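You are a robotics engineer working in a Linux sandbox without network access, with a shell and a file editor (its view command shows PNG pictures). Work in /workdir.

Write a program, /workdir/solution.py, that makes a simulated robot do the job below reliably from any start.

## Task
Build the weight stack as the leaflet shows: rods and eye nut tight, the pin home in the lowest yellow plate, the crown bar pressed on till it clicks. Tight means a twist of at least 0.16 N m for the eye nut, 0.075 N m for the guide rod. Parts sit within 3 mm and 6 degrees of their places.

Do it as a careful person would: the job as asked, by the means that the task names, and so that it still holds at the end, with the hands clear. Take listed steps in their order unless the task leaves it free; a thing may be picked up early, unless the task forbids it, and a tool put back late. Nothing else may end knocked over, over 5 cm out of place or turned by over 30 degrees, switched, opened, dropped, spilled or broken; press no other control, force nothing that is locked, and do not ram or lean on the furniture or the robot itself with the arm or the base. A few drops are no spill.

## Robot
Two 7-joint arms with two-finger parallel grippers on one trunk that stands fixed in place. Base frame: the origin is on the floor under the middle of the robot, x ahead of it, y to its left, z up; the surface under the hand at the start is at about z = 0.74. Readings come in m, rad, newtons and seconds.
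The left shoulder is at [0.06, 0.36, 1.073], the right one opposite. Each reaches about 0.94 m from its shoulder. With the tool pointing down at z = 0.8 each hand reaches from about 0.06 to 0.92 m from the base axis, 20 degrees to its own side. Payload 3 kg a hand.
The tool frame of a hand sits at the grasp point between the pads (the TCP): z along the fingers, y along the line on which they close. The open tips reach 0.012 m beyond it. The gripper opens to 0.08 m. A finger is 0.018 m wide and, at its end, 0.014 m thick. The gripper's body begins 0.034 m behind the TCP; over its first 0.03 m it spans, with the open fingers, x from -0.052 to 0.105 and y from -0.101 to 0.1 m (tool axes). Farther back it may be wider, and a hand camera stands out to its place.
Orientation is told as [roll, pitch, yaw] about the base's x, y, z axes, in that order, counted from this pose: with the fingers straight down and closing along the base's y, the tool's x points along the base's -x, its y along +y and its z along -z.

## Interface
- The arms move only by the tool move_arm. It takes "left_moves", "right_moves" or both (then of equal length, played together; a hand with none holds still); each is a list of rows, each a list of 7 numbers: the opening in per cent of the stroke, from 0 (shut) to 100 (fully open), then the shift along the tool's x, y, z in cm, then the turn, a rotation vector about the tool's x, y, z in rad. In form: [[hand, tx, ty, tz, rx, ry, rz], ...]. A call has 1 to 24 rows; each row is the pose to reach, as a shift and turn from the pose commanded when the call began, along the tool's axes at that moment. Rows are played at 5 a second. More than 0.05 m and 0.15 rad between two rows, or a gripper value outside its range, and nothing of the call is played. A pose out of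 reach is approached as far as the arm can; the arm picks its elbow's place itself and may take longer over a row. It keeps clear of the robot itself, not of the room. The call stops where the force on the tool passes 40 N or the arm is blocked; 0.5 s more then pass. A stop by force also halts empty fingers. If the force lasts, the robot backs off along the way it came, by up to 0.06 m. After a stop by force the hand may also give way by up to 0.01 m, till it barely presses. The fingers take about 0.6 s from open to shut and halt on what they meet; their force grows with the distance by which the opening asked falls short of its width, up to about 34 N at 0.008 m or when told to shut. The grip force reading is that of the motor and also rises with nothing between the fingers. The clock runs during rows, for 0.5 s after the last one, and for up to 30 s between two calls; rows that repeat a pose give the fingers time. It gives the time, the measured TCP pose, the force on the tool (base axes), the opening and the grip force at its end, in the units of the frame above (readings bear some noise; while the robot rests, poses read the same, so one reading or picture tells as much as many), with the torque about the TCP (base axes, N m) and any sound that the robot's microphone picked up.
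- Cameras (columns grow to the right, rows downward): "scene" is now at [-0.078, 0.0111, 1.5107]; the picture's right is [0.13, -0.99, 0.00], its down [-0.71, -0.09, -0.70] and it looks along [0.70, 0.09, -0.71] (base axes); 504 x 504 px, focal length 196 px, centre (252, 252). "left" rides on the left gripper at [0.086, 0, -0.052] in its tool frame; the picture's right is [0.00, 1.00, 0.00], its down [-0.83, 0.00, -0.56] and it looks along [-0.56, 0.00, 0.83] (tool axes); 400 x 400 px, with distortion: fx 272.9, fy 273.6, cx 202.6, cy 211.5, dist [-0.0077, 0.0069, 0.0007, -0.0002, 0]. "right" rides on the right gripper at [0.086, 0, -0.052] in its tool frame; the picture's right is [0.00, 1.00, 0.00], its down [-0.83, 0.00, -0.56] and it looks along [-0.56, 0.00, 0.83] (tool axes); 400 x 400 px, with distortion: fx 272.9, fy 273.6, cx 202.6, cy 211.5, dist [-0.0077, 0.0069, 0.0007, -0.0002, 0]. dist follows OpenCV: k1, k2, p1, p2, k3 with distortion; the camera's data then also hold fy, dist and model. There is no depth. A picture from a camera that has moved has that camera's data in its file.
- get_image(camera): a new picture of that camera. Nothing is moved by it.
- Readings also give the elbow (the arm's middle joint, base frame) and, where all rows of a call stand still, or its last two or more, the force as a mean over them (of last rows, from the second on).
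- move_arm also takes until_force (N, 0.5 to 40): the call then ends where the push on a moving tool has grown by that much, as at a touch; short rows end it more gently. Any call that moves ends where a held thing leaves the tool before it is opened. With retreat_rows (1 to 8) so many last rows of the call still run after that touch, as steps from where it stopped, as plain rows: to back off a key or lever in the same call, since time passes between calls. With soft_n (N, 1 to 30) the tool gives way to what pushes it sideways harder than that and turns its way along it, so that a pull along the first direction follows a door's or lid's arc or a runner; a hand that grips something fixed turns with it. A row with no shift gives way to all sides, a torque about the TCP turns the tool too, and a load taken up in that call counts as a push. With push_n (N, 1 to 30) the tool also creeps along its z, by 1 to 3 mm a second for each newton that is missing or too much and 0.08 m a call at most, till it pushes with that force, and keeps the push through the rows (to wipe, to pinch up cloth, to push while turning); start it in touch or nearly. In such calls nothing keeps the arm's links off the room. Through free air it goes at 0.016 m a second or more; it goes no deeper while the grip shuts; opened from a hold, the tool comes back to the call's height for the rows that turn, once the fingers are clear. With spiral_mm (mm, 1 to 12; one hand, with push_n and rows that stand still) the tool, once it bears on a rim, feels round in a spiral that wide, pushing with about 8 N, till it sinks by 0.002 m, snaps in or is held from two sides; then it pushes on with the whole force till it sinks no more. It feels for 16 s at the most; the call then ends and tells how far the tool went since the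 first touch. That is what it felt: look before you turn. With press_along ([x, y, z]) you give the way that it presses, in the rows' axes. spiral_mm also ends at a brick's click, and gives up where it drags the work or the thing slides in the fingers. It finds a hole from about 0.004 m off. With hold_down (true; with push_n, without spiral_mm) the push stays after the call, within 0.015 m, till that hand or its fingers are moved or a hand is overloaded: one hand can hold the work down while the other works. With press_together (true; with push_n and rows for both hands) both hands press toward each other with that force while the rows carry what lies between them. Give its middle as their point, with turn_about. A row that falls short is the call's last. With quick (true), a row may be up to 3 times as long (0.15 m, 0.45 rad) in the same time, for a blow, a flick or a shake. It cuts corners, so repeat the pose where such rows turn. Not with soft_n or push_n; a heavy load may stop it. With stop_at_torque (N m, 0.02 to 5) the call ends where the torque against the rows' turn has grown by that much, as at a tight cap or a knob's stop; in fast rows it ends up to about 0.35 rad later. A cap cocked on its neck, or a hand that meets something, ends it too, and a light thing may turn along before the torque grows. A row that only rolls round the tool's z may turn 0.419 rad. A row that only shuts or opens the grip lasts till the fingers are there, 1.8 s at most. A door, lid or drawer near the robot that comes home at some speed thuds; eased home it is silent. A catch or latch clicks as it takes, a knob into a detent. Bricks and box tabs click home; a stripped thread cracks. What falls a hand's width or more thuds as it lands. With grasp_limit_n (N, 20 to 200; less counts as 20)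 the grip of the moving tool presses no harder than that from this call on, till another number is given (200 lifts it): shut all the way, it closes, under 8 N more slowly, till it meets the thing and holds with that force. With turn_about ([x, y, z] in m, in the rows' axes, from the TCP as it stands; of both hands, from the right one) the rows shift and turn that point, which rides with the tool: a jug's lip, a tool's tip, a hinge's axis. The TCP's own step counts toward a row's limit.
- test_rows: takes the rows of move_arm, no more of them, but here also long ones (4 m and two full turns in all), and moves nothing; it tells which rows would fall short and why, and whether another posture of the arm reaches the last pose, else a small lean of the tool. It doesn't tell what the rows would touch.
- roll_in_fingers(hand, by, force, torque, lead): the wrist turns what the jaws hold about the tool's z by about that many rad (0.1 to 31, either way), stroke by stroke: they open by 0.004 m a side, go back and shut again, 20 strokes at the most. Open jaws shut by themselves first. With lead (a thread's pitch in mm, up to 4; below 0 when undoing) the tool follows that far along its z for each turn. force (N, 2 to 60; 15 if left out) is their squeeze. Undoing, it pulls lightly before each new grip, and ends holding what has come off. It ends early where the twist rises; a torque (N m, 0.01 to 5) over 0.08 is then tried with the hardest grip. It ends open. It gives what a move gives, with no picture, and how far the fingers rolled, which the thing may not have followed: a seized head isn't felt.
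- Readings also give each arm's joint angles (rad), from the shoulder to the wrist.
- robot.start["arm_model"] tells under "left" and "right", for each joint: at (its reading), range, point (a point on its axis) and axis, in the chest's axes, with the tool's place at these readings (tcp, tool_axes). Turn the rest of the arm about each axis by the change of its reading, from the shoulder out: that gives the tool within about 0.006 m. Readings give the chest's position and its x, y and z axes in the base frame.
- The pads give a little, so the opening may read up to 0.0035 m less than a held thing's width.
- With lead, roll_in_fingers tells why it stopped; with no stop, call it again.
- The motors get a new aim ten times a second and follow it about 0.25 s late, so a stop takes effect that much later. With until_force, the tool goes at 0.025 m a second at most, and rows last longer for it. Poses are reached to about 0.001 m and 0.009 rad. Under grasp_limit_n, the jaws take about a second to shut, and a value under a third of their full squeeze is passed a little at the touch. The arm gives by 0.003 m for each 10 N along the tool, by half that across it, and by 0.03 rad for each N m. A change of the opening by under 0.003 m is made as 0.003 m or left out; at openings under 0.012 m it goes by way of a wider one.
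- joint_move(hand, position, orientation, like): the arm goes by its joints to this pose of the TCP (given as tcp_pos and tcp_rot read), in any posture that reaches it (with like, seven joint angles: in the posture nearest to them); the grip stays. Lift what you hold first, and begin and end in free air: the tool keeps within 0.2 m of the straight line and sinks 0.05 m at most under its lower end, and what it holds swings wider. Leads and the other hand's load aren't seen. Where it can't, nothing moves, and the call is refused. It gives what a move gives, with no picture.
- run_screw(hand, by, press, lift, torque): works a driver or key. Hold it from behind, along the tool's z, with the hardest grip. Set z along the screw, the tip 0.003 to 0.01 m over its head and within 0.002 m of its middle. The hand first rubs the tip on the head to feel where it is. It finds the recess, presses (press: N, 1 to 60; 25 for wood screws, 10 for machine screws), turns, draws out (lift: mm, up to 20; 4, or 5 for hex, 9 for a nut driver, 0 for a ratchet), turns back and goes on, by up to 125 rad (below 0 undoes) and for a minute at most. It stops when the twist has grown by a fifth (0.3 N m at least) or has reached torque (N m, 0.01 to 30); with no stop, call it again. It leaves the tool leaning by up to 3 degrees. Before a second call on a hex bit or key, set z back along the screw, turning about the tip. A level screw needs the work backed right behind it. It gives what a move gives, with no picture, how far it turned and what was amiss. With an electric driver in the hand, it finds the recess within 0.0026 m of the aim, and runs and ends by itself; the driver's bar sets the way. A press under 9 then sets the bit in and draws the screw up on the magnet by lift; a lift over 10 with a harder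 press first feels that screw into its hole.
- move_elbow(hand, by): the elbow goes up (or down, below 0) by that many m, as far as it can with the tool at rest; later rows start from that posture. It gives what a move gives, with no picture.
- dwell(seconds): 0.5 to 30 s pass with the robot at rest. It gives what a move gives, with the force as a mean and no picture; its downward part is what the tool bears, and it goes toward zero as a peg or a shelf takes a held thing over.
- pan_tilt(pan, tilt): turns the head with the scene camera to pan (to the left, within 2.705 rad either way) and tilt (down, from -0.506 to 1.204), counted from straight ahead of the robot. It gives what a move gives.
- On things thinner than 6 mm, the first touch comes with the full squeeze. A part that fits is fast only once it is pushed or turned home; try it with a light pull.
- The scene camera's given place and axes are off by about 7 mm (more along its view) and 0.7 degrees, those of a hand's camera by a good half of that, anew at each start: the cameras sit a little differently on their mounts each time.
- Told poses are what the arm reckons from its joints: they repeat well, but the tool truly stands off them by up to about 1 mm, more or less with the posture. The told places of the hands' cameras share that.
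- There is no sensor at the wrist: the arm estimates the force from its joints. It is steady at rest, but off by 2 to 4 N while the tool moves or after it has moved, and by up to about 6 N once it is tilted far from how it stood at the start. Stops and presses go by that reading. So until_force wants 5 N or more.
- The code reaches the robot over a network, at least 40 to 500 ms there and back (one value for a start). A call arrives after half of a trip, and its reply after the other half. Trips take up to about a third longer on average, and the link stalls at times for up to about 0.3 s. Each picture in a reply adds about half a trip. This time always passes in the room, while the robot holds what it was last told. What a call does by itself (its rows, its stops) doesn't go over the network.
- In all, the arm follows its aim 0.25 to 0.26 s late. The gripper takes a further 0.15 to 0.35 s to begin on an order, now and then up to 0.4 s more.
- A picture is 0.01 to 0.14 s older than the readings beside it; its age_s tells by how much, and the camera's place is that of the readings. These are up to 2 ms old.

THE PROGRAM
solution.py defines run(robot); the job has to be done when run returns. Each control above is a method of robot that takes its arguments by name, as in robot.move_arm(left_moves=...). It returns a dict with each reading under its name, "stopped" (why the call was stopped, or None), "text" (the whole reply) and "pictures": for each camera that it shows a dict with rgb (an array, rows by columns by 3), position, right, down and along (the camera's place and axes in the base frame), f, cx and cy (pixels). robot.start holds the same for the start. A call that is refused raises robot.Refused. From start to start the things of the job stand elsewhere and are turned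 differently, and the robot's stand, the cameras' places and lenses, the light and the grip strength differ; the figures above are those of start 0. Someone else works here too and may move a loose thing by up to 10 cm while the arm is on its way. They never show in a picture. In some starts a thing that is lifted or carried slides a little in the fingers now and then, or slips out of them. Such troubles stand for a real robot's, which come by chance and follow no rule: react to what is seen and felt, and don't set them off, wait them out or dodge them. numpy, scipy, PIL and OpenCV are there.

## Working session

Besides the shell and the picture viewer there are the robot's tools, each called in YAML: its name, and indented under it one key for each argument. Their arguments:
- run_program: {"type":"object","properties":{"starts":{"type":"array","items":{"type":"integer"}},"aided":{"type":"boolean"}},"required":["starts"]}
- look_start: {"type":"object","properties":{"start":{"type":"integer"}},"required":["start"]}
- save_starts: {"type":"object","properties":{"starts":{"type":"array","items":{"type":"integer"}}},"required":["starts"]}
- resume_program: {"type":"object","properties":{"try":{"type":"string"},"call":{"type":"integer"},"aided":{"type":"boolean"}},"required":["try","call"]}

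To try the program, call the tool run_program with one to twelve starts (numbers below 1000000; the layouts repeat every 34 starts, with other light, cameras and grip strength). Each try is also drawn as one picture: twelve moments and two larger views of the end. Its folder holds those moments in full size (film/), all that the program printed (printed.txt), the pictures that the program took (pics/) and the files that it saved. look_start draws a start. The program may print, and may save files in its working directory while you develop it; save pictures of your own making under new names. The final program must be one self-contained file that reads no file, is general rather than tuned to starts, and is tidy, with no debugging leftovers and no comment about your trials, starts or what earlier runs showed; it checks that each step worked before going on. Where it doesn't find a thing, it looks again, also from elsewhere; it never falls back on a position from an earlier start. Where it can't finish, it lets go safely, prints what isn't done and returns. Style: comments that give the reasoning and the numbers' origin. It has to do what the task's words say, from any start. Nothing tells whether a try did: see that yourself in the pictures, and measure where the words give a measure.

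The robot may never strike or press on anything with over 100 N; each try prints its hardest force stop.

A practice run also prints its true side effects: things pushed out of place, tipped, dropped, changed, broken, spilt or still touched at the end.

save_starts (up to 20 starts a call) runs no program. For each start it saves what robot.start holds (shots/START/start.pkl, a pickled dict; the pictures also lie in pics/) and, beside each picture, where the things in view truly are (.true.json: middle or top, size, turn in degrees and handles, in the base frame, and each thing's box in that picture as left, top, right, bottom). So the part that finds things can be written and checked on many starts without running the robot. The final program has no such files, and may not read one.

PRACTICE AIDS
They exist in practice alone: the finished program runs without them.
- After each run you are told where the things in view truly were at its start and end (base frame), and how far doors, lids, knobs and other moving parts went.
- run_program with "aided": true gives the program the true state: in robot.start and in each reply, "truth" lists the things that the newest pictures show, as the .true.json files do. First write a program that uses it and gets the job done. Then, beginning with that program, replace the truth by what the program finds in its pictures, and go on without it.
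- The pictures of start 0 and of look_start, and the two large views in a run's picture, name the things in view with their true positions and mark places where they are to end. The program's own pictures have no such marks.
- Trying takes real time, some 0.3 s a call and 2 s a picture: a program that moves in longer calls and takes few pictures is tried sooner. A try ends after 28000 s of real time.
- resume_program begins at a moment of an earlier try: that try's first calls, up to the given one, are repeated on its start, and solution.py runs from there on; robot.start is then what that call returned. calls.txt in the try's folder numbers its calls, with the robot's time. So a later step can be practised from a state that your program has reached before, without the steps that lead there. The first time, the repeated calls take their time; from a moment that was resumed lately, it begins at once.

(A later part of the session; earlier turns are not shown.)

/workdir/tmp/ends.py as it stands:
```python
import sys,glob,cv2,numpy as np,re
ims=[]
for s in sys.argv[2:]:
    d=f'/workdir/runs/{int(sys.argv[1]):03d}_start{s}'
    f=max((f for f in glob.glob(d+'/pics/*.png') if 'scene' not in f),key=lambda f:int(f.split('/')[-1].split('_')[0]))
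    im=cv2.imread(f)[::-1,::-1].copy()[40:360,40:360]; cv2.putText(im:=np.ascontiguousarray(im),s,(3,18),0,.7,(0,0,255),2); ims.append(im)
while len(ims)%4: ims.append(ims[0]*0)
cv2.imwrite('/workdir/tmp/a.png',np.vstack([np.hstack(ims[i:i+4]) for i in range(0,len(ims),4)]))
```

run_program:
  starts: [103,105,107,112,114,119,123,124,131,132,133,134]

```text
start 103: the program ran to its end; ended at 2571 s after 1136 calls; force stops 0; side effects: none; picture: runs/046_start103/film.png
truly, at the start (base frame, m): red stack plate middle [0.575, 0.129, 0.746], turned -7.0 degrees; red stack plate middle [0.498, -0.26, 0.746], turned -11.0 degrees; red stack plate middle [0.593, 0.407, 0.746], turned 27.0 degrees; red stack plate middle [0.688, -0.235, 0.746], turned -95.0 degrees; yellow stack plate middle [0.503, -0.183, 0.746], turned -4.0 degrees; yellow stack plate middle [0.482, 0.206, 0.746], turned -15.0 degrees; yellow stack plate middle [0.5, -0.416, 0.746], turned 177.0 degrees; green stack plate middle [0.42, 0.303, 0.746], turned 165.0 degrees; green stack plate middle [0.561, -0.345, 0.746], turned 9.0 degrees; green stack plate middle [0.679, 0.171, 0.746], turned -91.0 degrees; head plate middle [0.695, -0.395, 0.82], turned -90.0 degrees; selector pin middle [0.68, -0.003, 0.751], turned -91.0 degrees; rubber buffer middle [0.748, 0.162, 0.747], turned 122.0 degrees; rubber buffer middle [0.407, 0.06, 0.747], turned 146.0 degrees; rubber buffer middle [0.774, -0.297, 0.747], turned 146.0 degrees; rubber buffer middle [0.687, -0.115, 0.747], turned -137.0 degrees
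truly, at the end (base frame, m): red stack plate middle [0.56, -0.039, 0.778], turned 90.0 degrees; red stack plate middle [0.56, -0.04, 0.79], turned -90.0 degrees; red stack plate middle [0.56, -0.04, 0.814], turned -90.0 degrees; red stack plate middle [0.559, -0.039, 0.802], turned 90.0 degrees; yellow stack plate middle [0.56, -0.039, 0.826], turned 90.0 degrees; yellow stack plate middle [0.56, -0.04, 0.838], turned 90.0 degrees; yellow stack plate middle [0.56, -0.04, 0.85], turned 90.0 degrees; green stack plate middle [0.56, -0.04, 0.886], turned -90.0 degrees; green stack plate middle [0.56, -0.04, 0.874], turned 90.0 degrees; green stack plate middle [0.56, -0.04, 0.862], turned 90.0 degrees; head plate middle [0.56, -0.04, 0.842], turned -91.0 degrees; selector pin middle [0.55, -0.04, 0.825], turned -90.0 degrees; rubber buffer middle [0.56, -0.085, 0.913], turned 31.0 degrees; rubber buffer middle [0.56, 0.005, 0.765], turned 56.0 degrees; rubber buffer middle [0.56, 0.005, 0.913], turned -123.0 degrees; rubber buffer middle [0.56, -0.085, 0.765], turned 115.0 degrees
The weight stack is built.

start 105: the program ran to its end; ended at 2765 s after 1127 calls; force stops 0; side effects: none; picture: runs/046_start105/film.png
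truly, at the start (base frame, m): red stack plate middle [0.512, 0.152, 0.746], turned 1.0 degrees; red stack plate middle [0.574, -0.206, 0.746], turned -2.0 degrees; red stack plate middle [0.596, 0.457, 0.746], turned 53.0 degrees; red stack plate middle [0.689, -0.196, 0.746], turned -83.0 degrees; yellow stack plate middle [0.502, -0.144, 0.746], turned -1.0 degrees; yellow stack plate middle [0.828, 0.308, 0.746], turned 148.0 degrees; yellow stack plate middle [0.47, -0.372, 0.746], turned 0.0 degrees; green stack plate middle [0.448, 0.219, 0.746], turned 10.0 degrees; green stack plate middle [0.502, -0.279, 0.746], turned 11.0 degrees; green stack plate middle [0.669, 0.201, 0.746], turned -90.0 degrees; head plate middle [0.695, -0.345, 0.82], turned -90.0 degrees; selector pin middle [0.684, 0.051, 0.751], turned -96.0 degrees; rubber buffer middle [0.566, 0.224, 0.747], turned -11.0 degrees; rubber buffer middle [0.779, 0.435, 0.747], turned 79.0 degrees; rubber buffer middle [0.719, -0.053, 0.747], turned 58.0 degrees; rubber buffer middle [0.88, -0.296, 0.747], turned 151.0 degrees
truly, at the end (base frame, m): red stack plate middle [0.56, 0.009, 0.802], turned -90.0 degrees; red stack plate middle [0.561, 0.009, 0.778], turned 90.0 degrees; red stack plate middle [0.56, 0.01, 0.814], turned -90.0 degrees; red stack plate middle [0.561, 0.009, 0.79], turned 90.0 degrees; yellow stack plate middle [0.561, 0.009, 0.826], turned 90.0 degrees; yellow stack plate middle [0.56, 0.01, 0.838], turned 90.0 degrees; yellow stack plate middle [0.561, 0.009, 0.85], turned 90.0 degrees; green stack plate middle [0.56, 0.009, 0.874], turned 90.0 degrees; green stack plate middle [0.56, 0.009, 0.886], turned 89.0 degrees; green stack plate middle [0.56, 0.01, 0.862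], turned -90.0 degrees; head plate middle [0.56, 0.009, 0.842], turned -90.0 degrees; selector pin middle [0.55, 0.01, 0.825], turned -91.0 degrees; rubber buffer middle [0.561, 0.054, 0.765], turned -98.0 degrees; rubber buffer middle [0.56, 0.054, 0.913], turned 124.0 degrees; rubber buffer middle [0.56, -0.035, 0.765], turned 94.0 degrees; rubber buffer middle [0.56, -0.036, 0.913], turned 165.0 degrees
nut: the fingers met something beside the nut; trying again
The weight stack is built.

start 107: the program ran to its end; ended at 2684 s after 1217 calls; force stops 0; side effects: none; picture: runs/046_start107/film.png
truly, at the start (base frame, m): red stack plate middle [0.796, 0.307, 0.746], turned -162.0 degrees; red stack plate middle [0.522, -0.25, 0.746], turned 1.0 degrees; red stack plate middle [0.516, 0.306, 0.746], turned -68.0 degrees; red stack plate middle [0.812, -0.387, 0.746], turned -77.0 degrees; yellow stack plate middle [0.536, -0.187, 0.746], turned 10.0 degrees; yellow stack plate middle [0.702, 0.433, 0.746], turned -154.0 degrees; yellow stack plate middle [0.587, -0.427, 0.746], turned 19.0 degrees; green stack plate middle [0.478, 0.139, 0.746], turned -135.0 degrees; green stack plate middle [0.589, -0.343, 0.746], turned -1.0 degrees; green stack plate middle [0.616, 0.158, 0.746], turned -87.0 degrees; head plate middle [0.695, -0.395, 0.82], turned -90.0 degrees; selector pin middle [0.665, -0.071, 0.751], turned -105.0 degrees; rubber buffer middle [0.699, 0.126, 0.747], turned -86.0 degrees; rubber buffer middle [0.765, 0.185, 0.747], turned -11.0 degrees; rubber buffer middle [0.672, -0.263, 0.747], turned -91.0 degrees; rubber buffer middle [0.757, -0.095, 0.747], turned -73.0 degrees
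truly, at the end (base frame, m): red stack plate middle [0.556, -0.042, 0.802], turned -88.0 degrees; red stack plate middle [0.557, -0.042, 0.778], turned 92.0 degrees; red stack plate middle [0.556, -0.042, 0.79], turned -88.0 degrees; red stack plate middle [0.557, -0.042, 0.814], turned -88.0 degrees; yellow stack plate middle [0.557, -0.042, 0.826], turned 92.0 degrees; yellow stack plate middle [0.556, -0.042, 0.85], turned 92.0 degrees; yellow stack plate middle [0.557, -0.042, 0.838], turned 92.0 degrees; green stack plate middle [0.556, -0.042, 0.862], turned 91.0 degrees; green stack plate middle [0.557, -0.042, 0.886], turned 92.0 degrees; green stack plate middle [0.556, -0.042, 0.874], turned 91.0 degrees; head plate middle [0.556, -0.042, 0.842], turned -89.0 degrees; selector pin middle [0.547, -0.043, 0.825], turned -87.0 degrees; rubber buffer middle [0.555, 0.003, 0.765], turned -174.0 degrees; rubber buffer middle [0.555, 0.003, 0.913], turned -100.0 degrees; rubber buffer middle [0.557, -0.087, 0.913], turned 1.0 degrees; rubber buffer middle [0.558, -0.087, 0.765], turned 48.0 degrees
buffer: the right hand does not hold the buffer as it should; trying again
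nut: the nut's thread has not caught; trying again
The weight stack is built.

start 112: the program ran to its end; ended at 2632 s after 1114 calls; force stops 0; side effects: none; picture: runs/046_start112/film.png
truly, at the start (base frame, m): red stack plate middle [0.609, 0.391, 0.746], turned -83.0 degrees; red stack plate middle [0.567, -0.148, 0.746], turned 1.0 degrees; red stack plate middle [0.785, 0.367, 0.746], turned 90.0 degrees; red stack plate middle [0.68, -0.145, 0.746], turned -90.0 degrees; yellow stack plate middle [0.546, -0.086, 0.746], turned 8.0 degrees; yellow stack plate middle [0.434, 0.315, 0.746], turned -63.0 degrees; yellow stack plate middle [0.539, -0.312, 0.746], turned -177.0 degrees; green stack plate middle [0.57, 0.246, 0.746], turned 15.0 degrees; green stack plate middle [0.529, -0.245, 0.746], turned 174.0 degrees; green stack plate middle [0.685, 0.252, 0.746], turned -91.0 degrees; head plate middle [0.695, -0.295, 0.82], turned -90.0 degrees; selector pin middle [0.705, 0.129, 0.751], turned -99.0 degrees; rubber buffer middle [0.78, -0.087, 0.747], turned -19.0 degrees; rubber buffer middle [0.773, 0.214, 0.747], turned -132.0 degrees; rubber buffer middle [0.429, 0.084, 0.747], turned -13.0 degrees; rubber buffer middle [0.747, -0.205, 0.747], turned 171.0 degrees
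truly, at the end (base frame, m): red stack plate middle [0.56, 0.06, 0.802], turned 90.0 degrees; red stack plate middle [0.56, 0.06, 0.778], turned 90.0 degrees; red stack plate middle [0.56, 0.06, 0.814], turned -90.0 degrees; red stack plate middle [0.559, 0.06, 0.79], turned -90.0 degrees; yellow stack plate middle [0.56, 0.06, 0.826], turned 90.0 degrees; yellow stack plate middle [0.56, 0.06, 0.838], turned -90.0 degrees; yellow stack plate middle [0.56, 0.06, 0.85], turned 90.0 degrees; green stack plate middle [0.56, 0.06, 0.862], turned -90.0 degrees; green stack plate middle [0.56, 0.06, 0.874], turned 90.0 degrees; green stack plate middle [0.56, 0.06, 0.886], turned -90.0 degrees; head plate middle [0.56, 0.06, 0.842], turned -91.0 degrees; selector pin middle [0.551, 0.06, 0.825], turned -91.0 degrees; rubber buffer middle [0.56, 0.015, 0.913], turned 66.0 degrees; rubber buffer middle [0.559, 0.106, 0.765], turned 135.0 degrees; rubber buffer middle [0.56, 0.016, 0.765], turned -102.0 degrees; rubber buffer middle [0.56, 0.105, 0.913], turned -98.0 degrees
The weight stack is built.

start 114: the program ran to its end; ended at 2773 s after 1134 calls; force stops 0; side effects: none; picture: runs/046_start114/film.png
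truly, at the start (base frame, m): red stack plate middle [0.634, 0.268, 0.746], turned -1.0 degrees; red stack plate middle [0.586, -0.102, 0.746], turned 0.0 degrees; red stack plate middle [0.643, 0.559, 0.746], turned -34.0 degrees; red stack plate middle [0.901, -0.201, 0.746], turned -83.0 degrees; yellow stack plate middle [0.615, -0.045, 0.746], turned -5.0 degrees; yellow stack plate middle [0.426, 0.41, 0.746], turned 16.0 degrees; yellow stack plate middle [0.597, -0.237, 0.746], turned 4.0 degrees; green stack plate middle [0.578, 0.334, 0.746], turned 7.0 degrees; green stack plate middle [0.601, -0.162, 0.746], turned -5.0 degrees; green stack plate middle [0.884, 0.432, 0.746], turned -147.0 degrees; head plate middle [0.745, -0.245, 0.82], turned -90.0 degrees; selector pin middle [0.74, 0.182, 0.751], turned -84.0 degrees; rubber buffer middle [0.489, 0.108, 0.747], turned -38.0 degrees; rubber buffer middle [0.795, 0.244, 0.747], turned -103.0 degrees; rubber buffer middle [0.717, 0.121, 0.747], turned 156.0 degrees; rubber buffer middle [0.716, 0.328, 0.747], turned -125.0 degrees
truly, at the end (base frame, m): red stack plate middle [0.61, 0.11, 0.802], turned 90.0 degrees; red stack plate middle [0.61, 0.111, 0.778], turned 90.0 degrees; red stack plate middle [0.61, 0.11, 0.79], turned -90.0 degrees; red stack plate middle [0.61, 0.111, 0.814], turned -90.0 degrees; yellow stack plate middle [0.61, 0.111, 0.826], turned -90.0 degrees; yellow stack plate middle [0.61, 0.111, 0.838], turned -90.0 degrees; yellow stack plate middle [0.61, 0.111, 0.85], turned 90.0 degrees; green stack plate middle [0.61, 0.111, 0.874], turned -90.0 degrees; green stack plate middle [0.61, 0.11, 0.862], turned -90.0 degrees; green stack plate middle [0.61, 0.111,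 0.886], turned 90.0 degrees; head plate middle [0.61, 0.11, 0.842], turned -89.0 degrees; selector pin middle [0.6, 0.111, 0.825], turned -92.0 degrees; rubber buffer middle [0.61, 0.156, 0.765], turned -125.0 degrees; rubber buffer middle [0.61, 0.065, 0.913], turned 167.0 degrees; rubber buffer middle [0.61, 0.065, 0.765], turned 21.0 degrees; rubber buffer middle [0.61, 0.155, 0.913], turned 119.0 degrees
The weight stack is built.

start 119: the program ran to its end; ended at 2417 s after 996 calls; force stops 0; side effects: none; picture: runs/046_start119/film.png
truly, at the start (base frame, m): red stack plate middle [0.83, 0.365, 0.746], turned -68.0 degrees; red stack plate middle [0.557, -0.169, 0.746], turned -2.0 degrees; red stack plate middle [0.563, 0.464, 0.746], turned -162.0 degrees; red stack plate middle [0.714, -0.11, 0.746], turned -23.0 degrees; yellow stack plate middle [0.816, -0.287, 0.746], turned -111.0 degrees; yellow stack plate middle [0.503, 0.359, 0.746], turned 14.0 degrees; yellow stack plate middle [0.481, -0.308, 0.746], turned -20.0 degrees; green stack plate middle [0.481, 0.241, 0.746], turned -22.0 degrees; green stack plate middle [0.548, -0.225, 0.746], turned -2.0 degrees; green stack plate middle [0.627, 0.307, 0.746], turned -82.0 degrees; head plate middle [0.695, -0.295, 0.82], turned -90.0 degrees; selector pin middle [0.682, 0.174, 0.751], turned -93.0 degrees; rubber buffer middle [0.453, 0.065, 0.747], turned -76.0 degrees; rubber buffer middle [0.681, 0.569, 0.747], turned 5.0 degrees; rubber buffer middle [0.705, 0.308, 0.747], turned -79.0 degrees; rubber buffer middle [0.671, 0.016, 0.747], turned -82.0 degrees
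truly, at the end (base frame, m): red stack plate middle [0.56, 0.06, 0.814], turned -90.0 degrees; red stack plate middle [0.56, 0.06, 0.778], turned -90.0 degrees; red stack plate middle [0.56, 0.06, 0.802], turned 90.0 degrees; red stack plate middle [0.56, 0.06, 0.79], turned -90.0 degrees; yellow stack plate middle [0.56, 0.06, 0.838], turned -90.0 degrees; yellow stack plate middle [0.56, 0.06, 0.826], turned -90.0 degrees; yellow stack plate middle [0.56, 0.06, 0.85], turned 90.0 degrees; green stack plate middle [0.56, 0.06, 0.862], turned 90.0 degrees; green stack plate middle [0.56, 0.06, 0.886], turned -90.0 degrees; green stack plate middle [0.56, 0.06, 0.874], turned 90.0 degrees; head plate middle [0.56, 0.06, 0.842], turned -91.0 degrees; selector pin middle [0.55, 0.059, 0.825], turned -89.0 degrees; rubber buffer middle [0.56, 0.015, 0.765], turned -168.0 degrees; rubber buffer middle [0.56, 0.105, 0.913], turned -129.0 degrees; rubber buffer middle [0.56, 0.015, 0.913], turned -123.0 degrees; rubber buffer middle [0.56, 0.105, 0.765], turned 63.0 degrees
The weight stack is built.

start 123: the program ran to its end; ended at 2732 s after 1116 calls; force stops 0; side effects: none; picture: runs/046_start123/film.png
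truly, at the start (base frame, m): red stack plate middle [0.661, 0.159, 0.746], turned 0.0 degrees; red stack plate middle [0.516, -0.088, 0.746], turned -16.0 degrees; red stack plate middle [0.576, 0.442, 0.746], turned -85.0 degrees; red stack plate middle [0.885, -0.35, 0.746], turned -123.0 degrees; yellow stack plate middle [0.657, -0.188, 0.746], turned -5.0 degrees; yellow stack plate middle [0.888, 0.357, 0.746], turned 79.0 degrees; yellow stack plate middle [0.668, -0.358, 0.746], turned 152.0 degrees; green stack plate middle [0.472, 0.253, 0.746], turned 117.0 degrees; green stack plate middle [0.642, -0.257, 0.746], turned 4.0 degrees; green stack plate middle [0.683, 0.286, 0.746], turned -80.0 degrees; head plate middle [0.795, -0.345, 0.82], turned -90.0 degrees; selector pin middle [0.763, 0.06, 0.751], turned -101.0 degrees; rubber buffer middle [0.778, -0.205, 0.747], turned 117.0 degrees; rubber buffer middle [0.813, 0.152, 0.747], turned -175.0 degrees; rubber buffer middle [0.781, 0.215, 0.747], turned -135.0 degrees; rubber buffer middle [0.782, -0.145, 0.747], turned -133.0 degrees
truly, at the end (base frame, m): red stack plate middle [0.658, 0.009, 0.778], turned -89.0 degrees; red stack plate middle [0.658, 0.009, 0.79], turned -89.0 degrees; red stack plate middle [0.659, 0.009, 0.802], turned 91.0 degrees; red stack plate middle [0.659, 0.009, 0.814], turned -89.0 degrees; yellow stack plate middle [0.659, 0.009, 0.826], turned -89.0 degrees; yellow stack plate middle [0.658, 0.009, 0.85], turned -89.0 degrees; yellow stack plate middle [0.659, 0.01, 0.838], turned -89.0 degrees; green stack plate middle [0.658, 0.009, 0.886], turned 91.0 degrees; green stack plate middle [0.659, 0.009, 0.862], turned 91.0 degrees; green stack plate middle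 [0.659, 0.009, 0.874], turned 91.0 degrees; head plate middle [0.658, 0.009, 0.842], turned -90.0 degrees; selector pin middle [0.649, 0.008, 0.825], turned -89.0 degrees; rubber buffer middle [0.658, 0.054, 0.913], turned -157.0 degrees; rubber buffer middle [0.658, 0.054, 0.765], turned 56.0 degrees; rubber buffer middle [0.659, -0.036, 0.913], turned 135.0 degrees; rubber buffer middle [0.659, -0.036, 0.765], turned -23.0 degrees
yellow: the yellow is not seen in the hand; trying again
The weight stack is built.

start 124: the program ran to its end; ended at 2592 s after 1107 calls; force stops 1, the hardest at 40 N; side effects: none; picture: runs/046_start124/film.png
truly, at the start (base frame, m): red stack plate middle [0.618, 0.279, 0.746], turned -6.0 degrees; red stack plate middle [0.56, -0.108, 0.746], turned -3.0 degrees; red stack plate middle [0.94, 0.423, 0.746], turned -135.0 degrees; red stack plate middle [0.733, -0.043, 0.746], turned 110.0 degrees; yellow stack plate middle [0.568, -0.047, 0.746], turned 5.0 degrees; yellow stack plate middle [0.521, 0.429, 0.746], turned 114.0 degrees; yellow stack plate middle [0.416, -0.149, 0.746], turned 125.0 degrees; green stack plate middle [0.857, 0.524, 0.746], turned -179.0 degrees; green stack plate middle [0.592, -0.217, 0.746], turned 18.0 degrees; green stack plate middle [0.737, 0.314, 0.746], turned -92.0 degrees; head plate middle [0.745, -0.245, 0.82], turned -90.0 degrees; selector pin middle [0.747, 0.21, 0.751], turned -89.0 degrees; rubber buffer middle [0.801, 0.3, 0.747], turned -124.0 degrees; rubber buffer middle [0.681, 0.431, 0.747], turned 73.0 degrees; rubber buffer middle [0.813, -0.037, 0.747], turned 67.0 degrees; rubber buffer middle [0.818, -0.162, 0.747], turned -65.0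 degrees
truly, at the end (base frame, m): red stack plate middle [0.611, 0.111, 0.778], turned 90.0 degrees; red stack plate middle [0.61, 0.11, 0.802], turned -90.0 degrees; red stack plate middle [0.609, 0.111, 0.814], turned 90.0 degrees; red stack plate middle [0.61, 0.11, 0.79], turned 90.0 degrees; yellow stack plate middle [0.609, 0.11, 0.826], turned 90.0 degrees; yellow stack plate middle [0.61, 0.11, 0.85], turned -90.0 degrees; yellow stack plate middle [0.61, 0.11, 0.838], turned -90.0 degrees; green stack plate middle [0.61, 0.11, 0.886], turned 90.0 degrees; green stack plate middle [0.61, 0.11, 0.874], turned 90.0 degrees; green stack plate middle [0.61, 0.11, 0.862], turned 90.0 degrees; head plate middle [0.61, 0.11, 0.842], turned -90.0 degrees; selector pin middle [0.6, 0.11, 0.825], turned -91.0 degrees; rubber buffer middle [0.61, 0.155, 0.765], turned 171.0 degrees; rubber buffer middle [0.61, 0.156, 0.913], turned -22.0 degrees; rubber buffer middle [0.61, 0.065, 0.765], turned 154.0 degrees; rubber buffer middle [0.61, 0.065, 0.913], turned 21.0 degrees
The weight stack is built.

start 131: the program ran to its end; ended at 2459 s after 1135 calls; force stops 0; side effects: none; picture: runs/046_start131/film.png
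truly, at the start (base frame, m): red stack plate middle [0.615, 0.11, 0.746], turned 12.0 degrees; red stack plate middle [0.593, -0.445, 0.746], turned 179.0 degrees; red stack plate middle [0.6, 0.326, 0.746], turned 177.0 degrees; red stack plate middle [0.801, -0.292, 0.746], turned 177.0 degrees; yellow stack plate middle [0.569, -0.206, 0.746], turned 15.0 degrees; yellow stack plate middle [0.587, 0.417, 0.746], turned -169.0 degrees; yellow stack plate middle [0.636, -0.386, 0.746], turned 4.0 degrees; green stack plate middle [0.545, 0.213, 0.746], turned -139.0 degrees; green stack plate middle [0.584, -0.315, 0.746], turned 15.0 degrees; green stack plate middle [0.764, 0.206, 0.746], turned -21.0 degrees; head plate middle [0.745, -0.395, 0.82], turned -90.0 degrees; selector pin middle [0.732, 0.092, 0.751], turned -103.0 degrees; rubber buffer middle [0.711, 0.014, 0.747], turned -62.0 degrees; rubber buffer middle [0.875, 0.235, 0.747], turned 102.0 degrees; rubber buffer middle [0.733, -0.047, 0.747], turned -98.0 degrees; rubber buffer middle [0.676, -0.23, 0.747], turned -65.0 degrees
truly, at the end (base frame, m): red stack plate middle [0.61, -0.04, 0.778], turned -90.0 degrees; red stack plate middle [0.61, -0.04, 0.814], turned -90.0 degrees; red stack plate middle [0.609, -0.04, 0.802], turned -90.0 degrees; red stack plate middle [0.61, -0.04, 0.79], turned 90.0 degrees; yellow stack plate middle [0.61, -0.04, 0.826], turned 90.0 degrees; yellow stack plate middle [0.61, -0.04, 0.838], turned 90.0 degrees; yellow stack plate middle [0.609, -0.04, 0.85], turned 90.0 degrees; green stack plate middle [0.61, -0.04, 0.862], turned 90.0 degrees; green stack plate middle [0.609, -0.04, 0.874], turned 90.0 degrees; green stack plate middle [0.61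, -0.04, 0.886], turned -90.0 degrees; head plate middle [0.61, -0.04, 0.842], turned -89.0 degrees; selector pin middle [0.6, -0.039, 0.825], turned -90.0 degrees; rubber buffer middle [0.61, -0.085, 0.913], turned 26.0 degrees; rubber buffer middle [0.61, 0.006, 0.913], turned 59.0 degrees; rubber buffer middle [0.61, -0.085, 0.765], turned 27.0 degrees; rubber buffer middle [0.61, 0.005, 0.765], turned -11.0 degrees
buffer: the buffer has swung too far in the hand; trying again
The weight stack is built.

start 132: the program ran to its end; ended at 2962 s after 1322 calls; force stops 0; side effects: none; picture: runs/046_start132/film.png
truly, at the start (base frame, m): red stack plate middle [0.608, 0.149, 0.746], turned 0.0 degrees; red stack plate middle [0.624, -0.202, 0.746], turned 4.0 degrees; red stack plate middle [0.698, 0.459, 0.746], turned -74.0 degrees; red stack plate middle [0.819, -0.176, 0.746], turned -60.0 degrees; yellow stack plate middle [0.68, -0.142, 0.746], turned -3.0 degrees; yellow stack plate middle [0.557, 0.315, 0.746], turned 92.0 degrees; yellow stack plate middle [0.941, -0.303, 0.746], turned -46.0 degrees; green stack plate middle [0.716, 0.236, 0.746], turned -1.0 degrees; green stack plate middle [0.594, -0.367, 0.746], turned -8.0 degrees; green stack plate middle [0.913, 0.32, 0.746], turned -31.0 degrees; head plate middle [0.795, -0.345, 0.82], turned -90.0 degrees; selector pin middle [0.737, 0.186, 0.751], turned -96.0 degrees; rubber buffer middle [0.674, 0.339, 0.747], turned 32.0 degrees; rubber buffer middle [0.905, 0.43, 0.747], turned -42.0 degrees; rubber buffer middle [0.843, 0.166, 0.747], turned -31.0 degrees; rubber buffer middle [0.472, -0.274, 0.747], turned 165.0 degrees
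truly, at the end (base frame, m): red stack plate middle [0.659, 0.009, 0.778], turned -91.0 degrees; red stack plate middle [0.659, 0.01, 0.79], turned 89.0 degrees; red stack plate middle [0.659, 0.01, 0.814], turned 89.0 degrees; red stack plate middle [0.659, 0.009, 0.802], turned -91.0 degrees; yellow stack plate middle [0.659, 0.01, 0.826], turned -91.0 degrees; yellow stack plate middle [0.659, 0.009, 0.838], turned -91.0 degrees; yellow stack plate middle [0.659, 0.009, 0.85], turned -91.0 degrees; green stack plate middle [0.658, 0.009, 0.862], turned -91.0 degrees; green stack plate middle [0.659, 0.009, 0.874], turned -91.0 degrees; green stack plate middle [0.658, 0.009, 0.886], turned 89.0 degrees; head plate middle [0.659, 0.009, 0.842], turned -91.0 degrees; selector pin middle [0.649, 0.009, 0.825], turned -91.0 degrees; rubber buffer middle [0.66, 0.055, 0.765], turned -56.0 degrees; rubber buffer middle [0.659, 0.055, 0.913], turned 50.0 degrees; rubber buffer middle [0.659, -0.036, 0.765], turned -79.0 degrees; rubber buffer middle [0.658, -0.035, 0.913], turned 104.0 degrees
clearing the site: left arm: stopped in row 3 (left hand): the held thing left the tool; the commanded pose is now the measured one; trying again
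rod: left arm: stopped in row 4 (left hand): the held thing left the tool; the commanded pose is now the measured one; trying again
buffer: left arm: stopped in row 21 (left hand): the held thing left the tool; the commanded pose is now the measured one; trying again
The weight stack is built.

start 133: the program ran to its end; ended at 2894 s after 1274 calls; force stops 0; side effects: none; picture: runs/046_start133/film.png
truly, at the start (base frame, m): red stack plate middle [0.654, 0.208, 0.746], turned -1.0 degrees; red stack plate middle [0.627, -0.188, 0.746], turned -1.0 degrees; red stack plate middle [0.593, 0.518, 0.746], turned -42.0 degrees; red stack plate middle [0.785, -0.098, 0.746], turned -84.0 degrees; yellow stack plate middle [0.674, -0.12, 0.746], turned -1.0 degrees; yellow stack plate middle [0.611, 0.364, 0.746], turned -160.0 degrees; yellow stack plate middle [0.58, -0.281, 0.746], turned -5.0 degrees; green stack plate middle [0.602, 0.28, 0.746], turned 11.0 degrees; green stack plate middle [0.921, -0.357, 0.746], turned 99.0 degrees; green stack plate middle [0.85, 0.216, 0.746], turned -87.0 degrees; head plate middle [0.795, -0.295, 0.82], turned -90.0 degrees; selector pin middle [0.77, 0.213, 0.751], turned -112.0 degrees; rubber buffer middle [0.514, 0.069, 0.747], turned 137.0 degrees; rubber buffer middle [0.862, 0.342, 0.747], turned 112.0 degrees; rubber buffer middle [0.767, 0.141, 0.747], turned -7.0 degrees; rubber buffer middle [0.877, -0.203, 0.747], turned -65.0 degrees
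truly, at the end (base frame, m): red stack plate middle [0.66, 0.06, 0.79], turned 90.0 degrees; red stack plate middle [0.66, 0.06, 0.778], turned 90.0 degrees; red stack plate middle [0.659, 0.061, 0.802], turned -90.0 degrees; red stack plate middle [0.66, 0.06, 0.814], turned -90.0 degrees; yellow stack plate middle [0.66, 0.06, 0.826], turned 90.0 degrees; yellow stack plate middle [0.66, 0.06, 0.838], turned 90.0 degrees; yellow stack plate middle [0.66, 0.06, 0.85], turned -90.0 degrees; green stack plate middle [0.66, 0.06, 0.874], turned -90.0 degrees; green stack plate middle [0.66, 0.06, 0.886], turned 90.0 degrees; green stack plate middle [0.66, 0.06, 0.862], turned 90.0 degrees; head plate middle [0.66, 0.06, 0.842], turned -91.0 degrees; selector pin middle [0.65, 0.06, 0.825], turned 93.0 degrees; rubber buffer middle [0.66, 0.105, 0.765], turned 46.0 degrees; rubber buffer middle [0.66, 0.105, 0.913], turned -92.0 degrees; rubber buffer middle [0.66, 0.015, 0.765], turned -142.0 degrees; rubber buffer middle [0.66, 0.015, 0.913], turned -157.0 degrees
buffer: the left hand does not hold the buffer as it should; trying again
The weight stack is built.

start 134: the program ran to its end; ended at 3051 s after 1329 calls; force stops 0; side effects: none; picture: runs/046_start134/film.png
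truly, at the start (base frame, m): red stack plate middle [0.558, 0.314, 0.746], turned -13.0 degrees; red stack plate middle [0.625, -0.051, 0.746], turned -2.0 degrees; red stack plate middle [0.606, 0.612, 0.746], turned 22.0 degrees; red stack plate middle [0.726, -0.036, 0.746], turned -90.0 degrees; yellow stack plate middle [0.575, 0.024, 0.746], turned 0.0 degrees; yellow stack plate middle [0.604, 0.464, 0.746], turned -123.0 degrees; yellow stack plate middle [0.456, -0.238, 0.746], turned 5.0 degrees; green stack plate middle [0.864, 0.598, 0.746], turned -69.0 degrees; green stack plate middle [0.612, -0.14, 0.746], turned 177.0 degrees; green stack plate middle [0.732, 0.345, 0.746], turned 10.0 degrees; head plate middle [0.745, -0.195, 0.82], turned -90.0 degrees; selector pin middle [0.784, 0.263, 0.751], turned -123.0 degrees; rubber buffer middle [0.716, 0.217, 0.747], turned -87.0 degrees; rubber buffer middle [0.72, 0.101, 0.747], turned -100.0 degrees; rubber buffer middle [0.88, -0.103, 0.747], turned -59.0 degrees; eye nut middle [0.797, -0.078, 0.748], turned -142.0 degrees
truly, at the end (base frame, m): red stack plate middle [0.609, 0.16, 0.778], turned 89.0 degrees; red stack plate middle [0.61, 0.16, 0.79], turned 89.0 degrees; red stack plate middle [0.61, 0.16, 0.814], turned -91.0 degrees; red stack plate middle [0.61, 0.16, 0.802], turned -91.0 degrees; yellow stack plate middle [0.61, 0.16, 0.826], turned -90.0 degrees; yellow stack plate middle [0.61, 0.161, 0.838], turned 89.0 degrees; yellow stack plate middle [0.61, 0.161, 0.85], turned -91.0 degrees; green stack plate middle [0.609, 0.161, 0.886], turned 89.0 degrees; green stack plate middle [0.609, 0.16, 0.874], turned 89.0 degrees; green stack plate middle [0.61, 0.16, 0.862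], turned -91.0 degrees; head plate middle [0.61, 0.161, 0.842], turned -91.0 degrees; selector pin middle [0.6, 0.161, 0.825], turned -90.0 degrees; rubber buffer middle [0.61, 0.115, 0.913], turned -123.0 degrees; rubber buffer middle [0.61, 0.205, 0.765], turned 83.0 degrees; rubber buffer middle [0.609, 0.115, 0.765], turned 66.0 degrees; rubber buffer middle [0.61, 0.205, 0.913], turned -113.0 degrees
truly, parts that move: light switch rocker turns from -7 (shut) to 7 (open) degrees: 7 at the start, 7 to 7 on the way, 7 at the end
buffer: left arm: stopped in row 14 (left hand): the held thing left the tool; the commanded pose is now the measured one; trying again
buffer: the buffer has swung too far in the hand; trying again
red: right arm: stopped in row 3 (right hand): the held thing left the tool; the commanded pose is now the measured one; trying again
red: left arm: stopped in row 12 (left hand): the held thing left the tool; the commanded pose is now the measured one; trying again
buffer: the buffer has swung too far in the hand; trying again
The weight stack is built.
```

```bash
cd /workdir; cmp solution.py tmp/final_A.py && cmp solution.py runs/046_start124/solution.py && echo same; python3 tmp/ends.py 46 103 105 107 112 114 119 123 124 131 132 133 134; grep -v "move_arm$\|get_image$" runs/046_start124/calls.txt | head -40 | tr '\n' ';'; ls runs/046_start124; cat runs/046_start124/printed.txt; ls runs/046_start124/pics | sort -n | tail -3
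```

```text
same
54 80.5 s joint_move;144 323.9 s roll_in_fingers;145 384.1 s roll_in_fingers;146 415.8 s roll_in_fingers;196 570.7 s roll_in_fingers;197 630.5 s roll_in_fingers;198 654.9 s roll_in_fingers;246 763.6 s joint_move;398 1100.2 s joint_move;490 1314.3 s joint_move;528 1397.1 s joint_move;663 1692.1 s joint_move;856 2102.7 s joint_move;1000 2369.4 s roll_in_fingers;1005 2388.6 s roll_in_fingers;1006 2401.7 s roll_in_fingers;calls.txt
film
film.png
pics
printed.txt
solution.py
The weight stack is built.
1155_left.png
1170_left.json
1170_left.png
```

View /workdir/tmp/a.png

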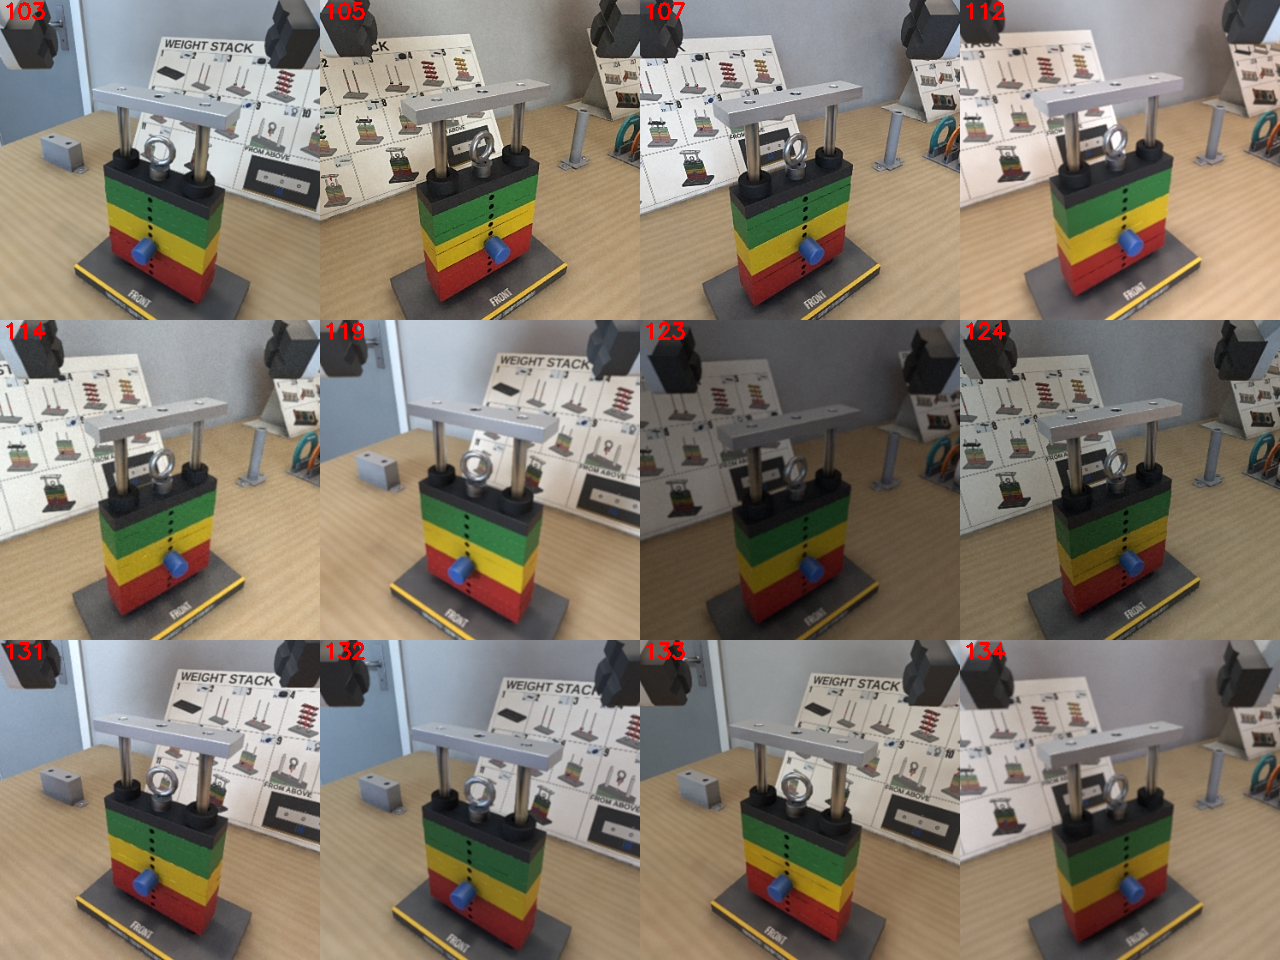

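```bash
cd /workdir && cmp solution.py tmp/final_A.py && echo same && python3 -m py_compile solution.py && echo compiles && wc -l solution.py && grep -nE "open\(|pickle|np\.load|imread|imwrite|truth|LOG" solution.py | head -20; ls -d runs/* tries/* 2>/dev/null | tail -15
```

```text
same
compiles
3036 solution.py
runs/043_start93
runs/044_start93
runs/045_start44
runs/046_start103
runs/046_start105
runs/046_start107
runs/046_start112
runs/046_start114
runs/046_start119
runs/046_start123
runs/046_start124
runs/046_start131
runs/046_start132
runs/046_start133
runs/046_start134
```

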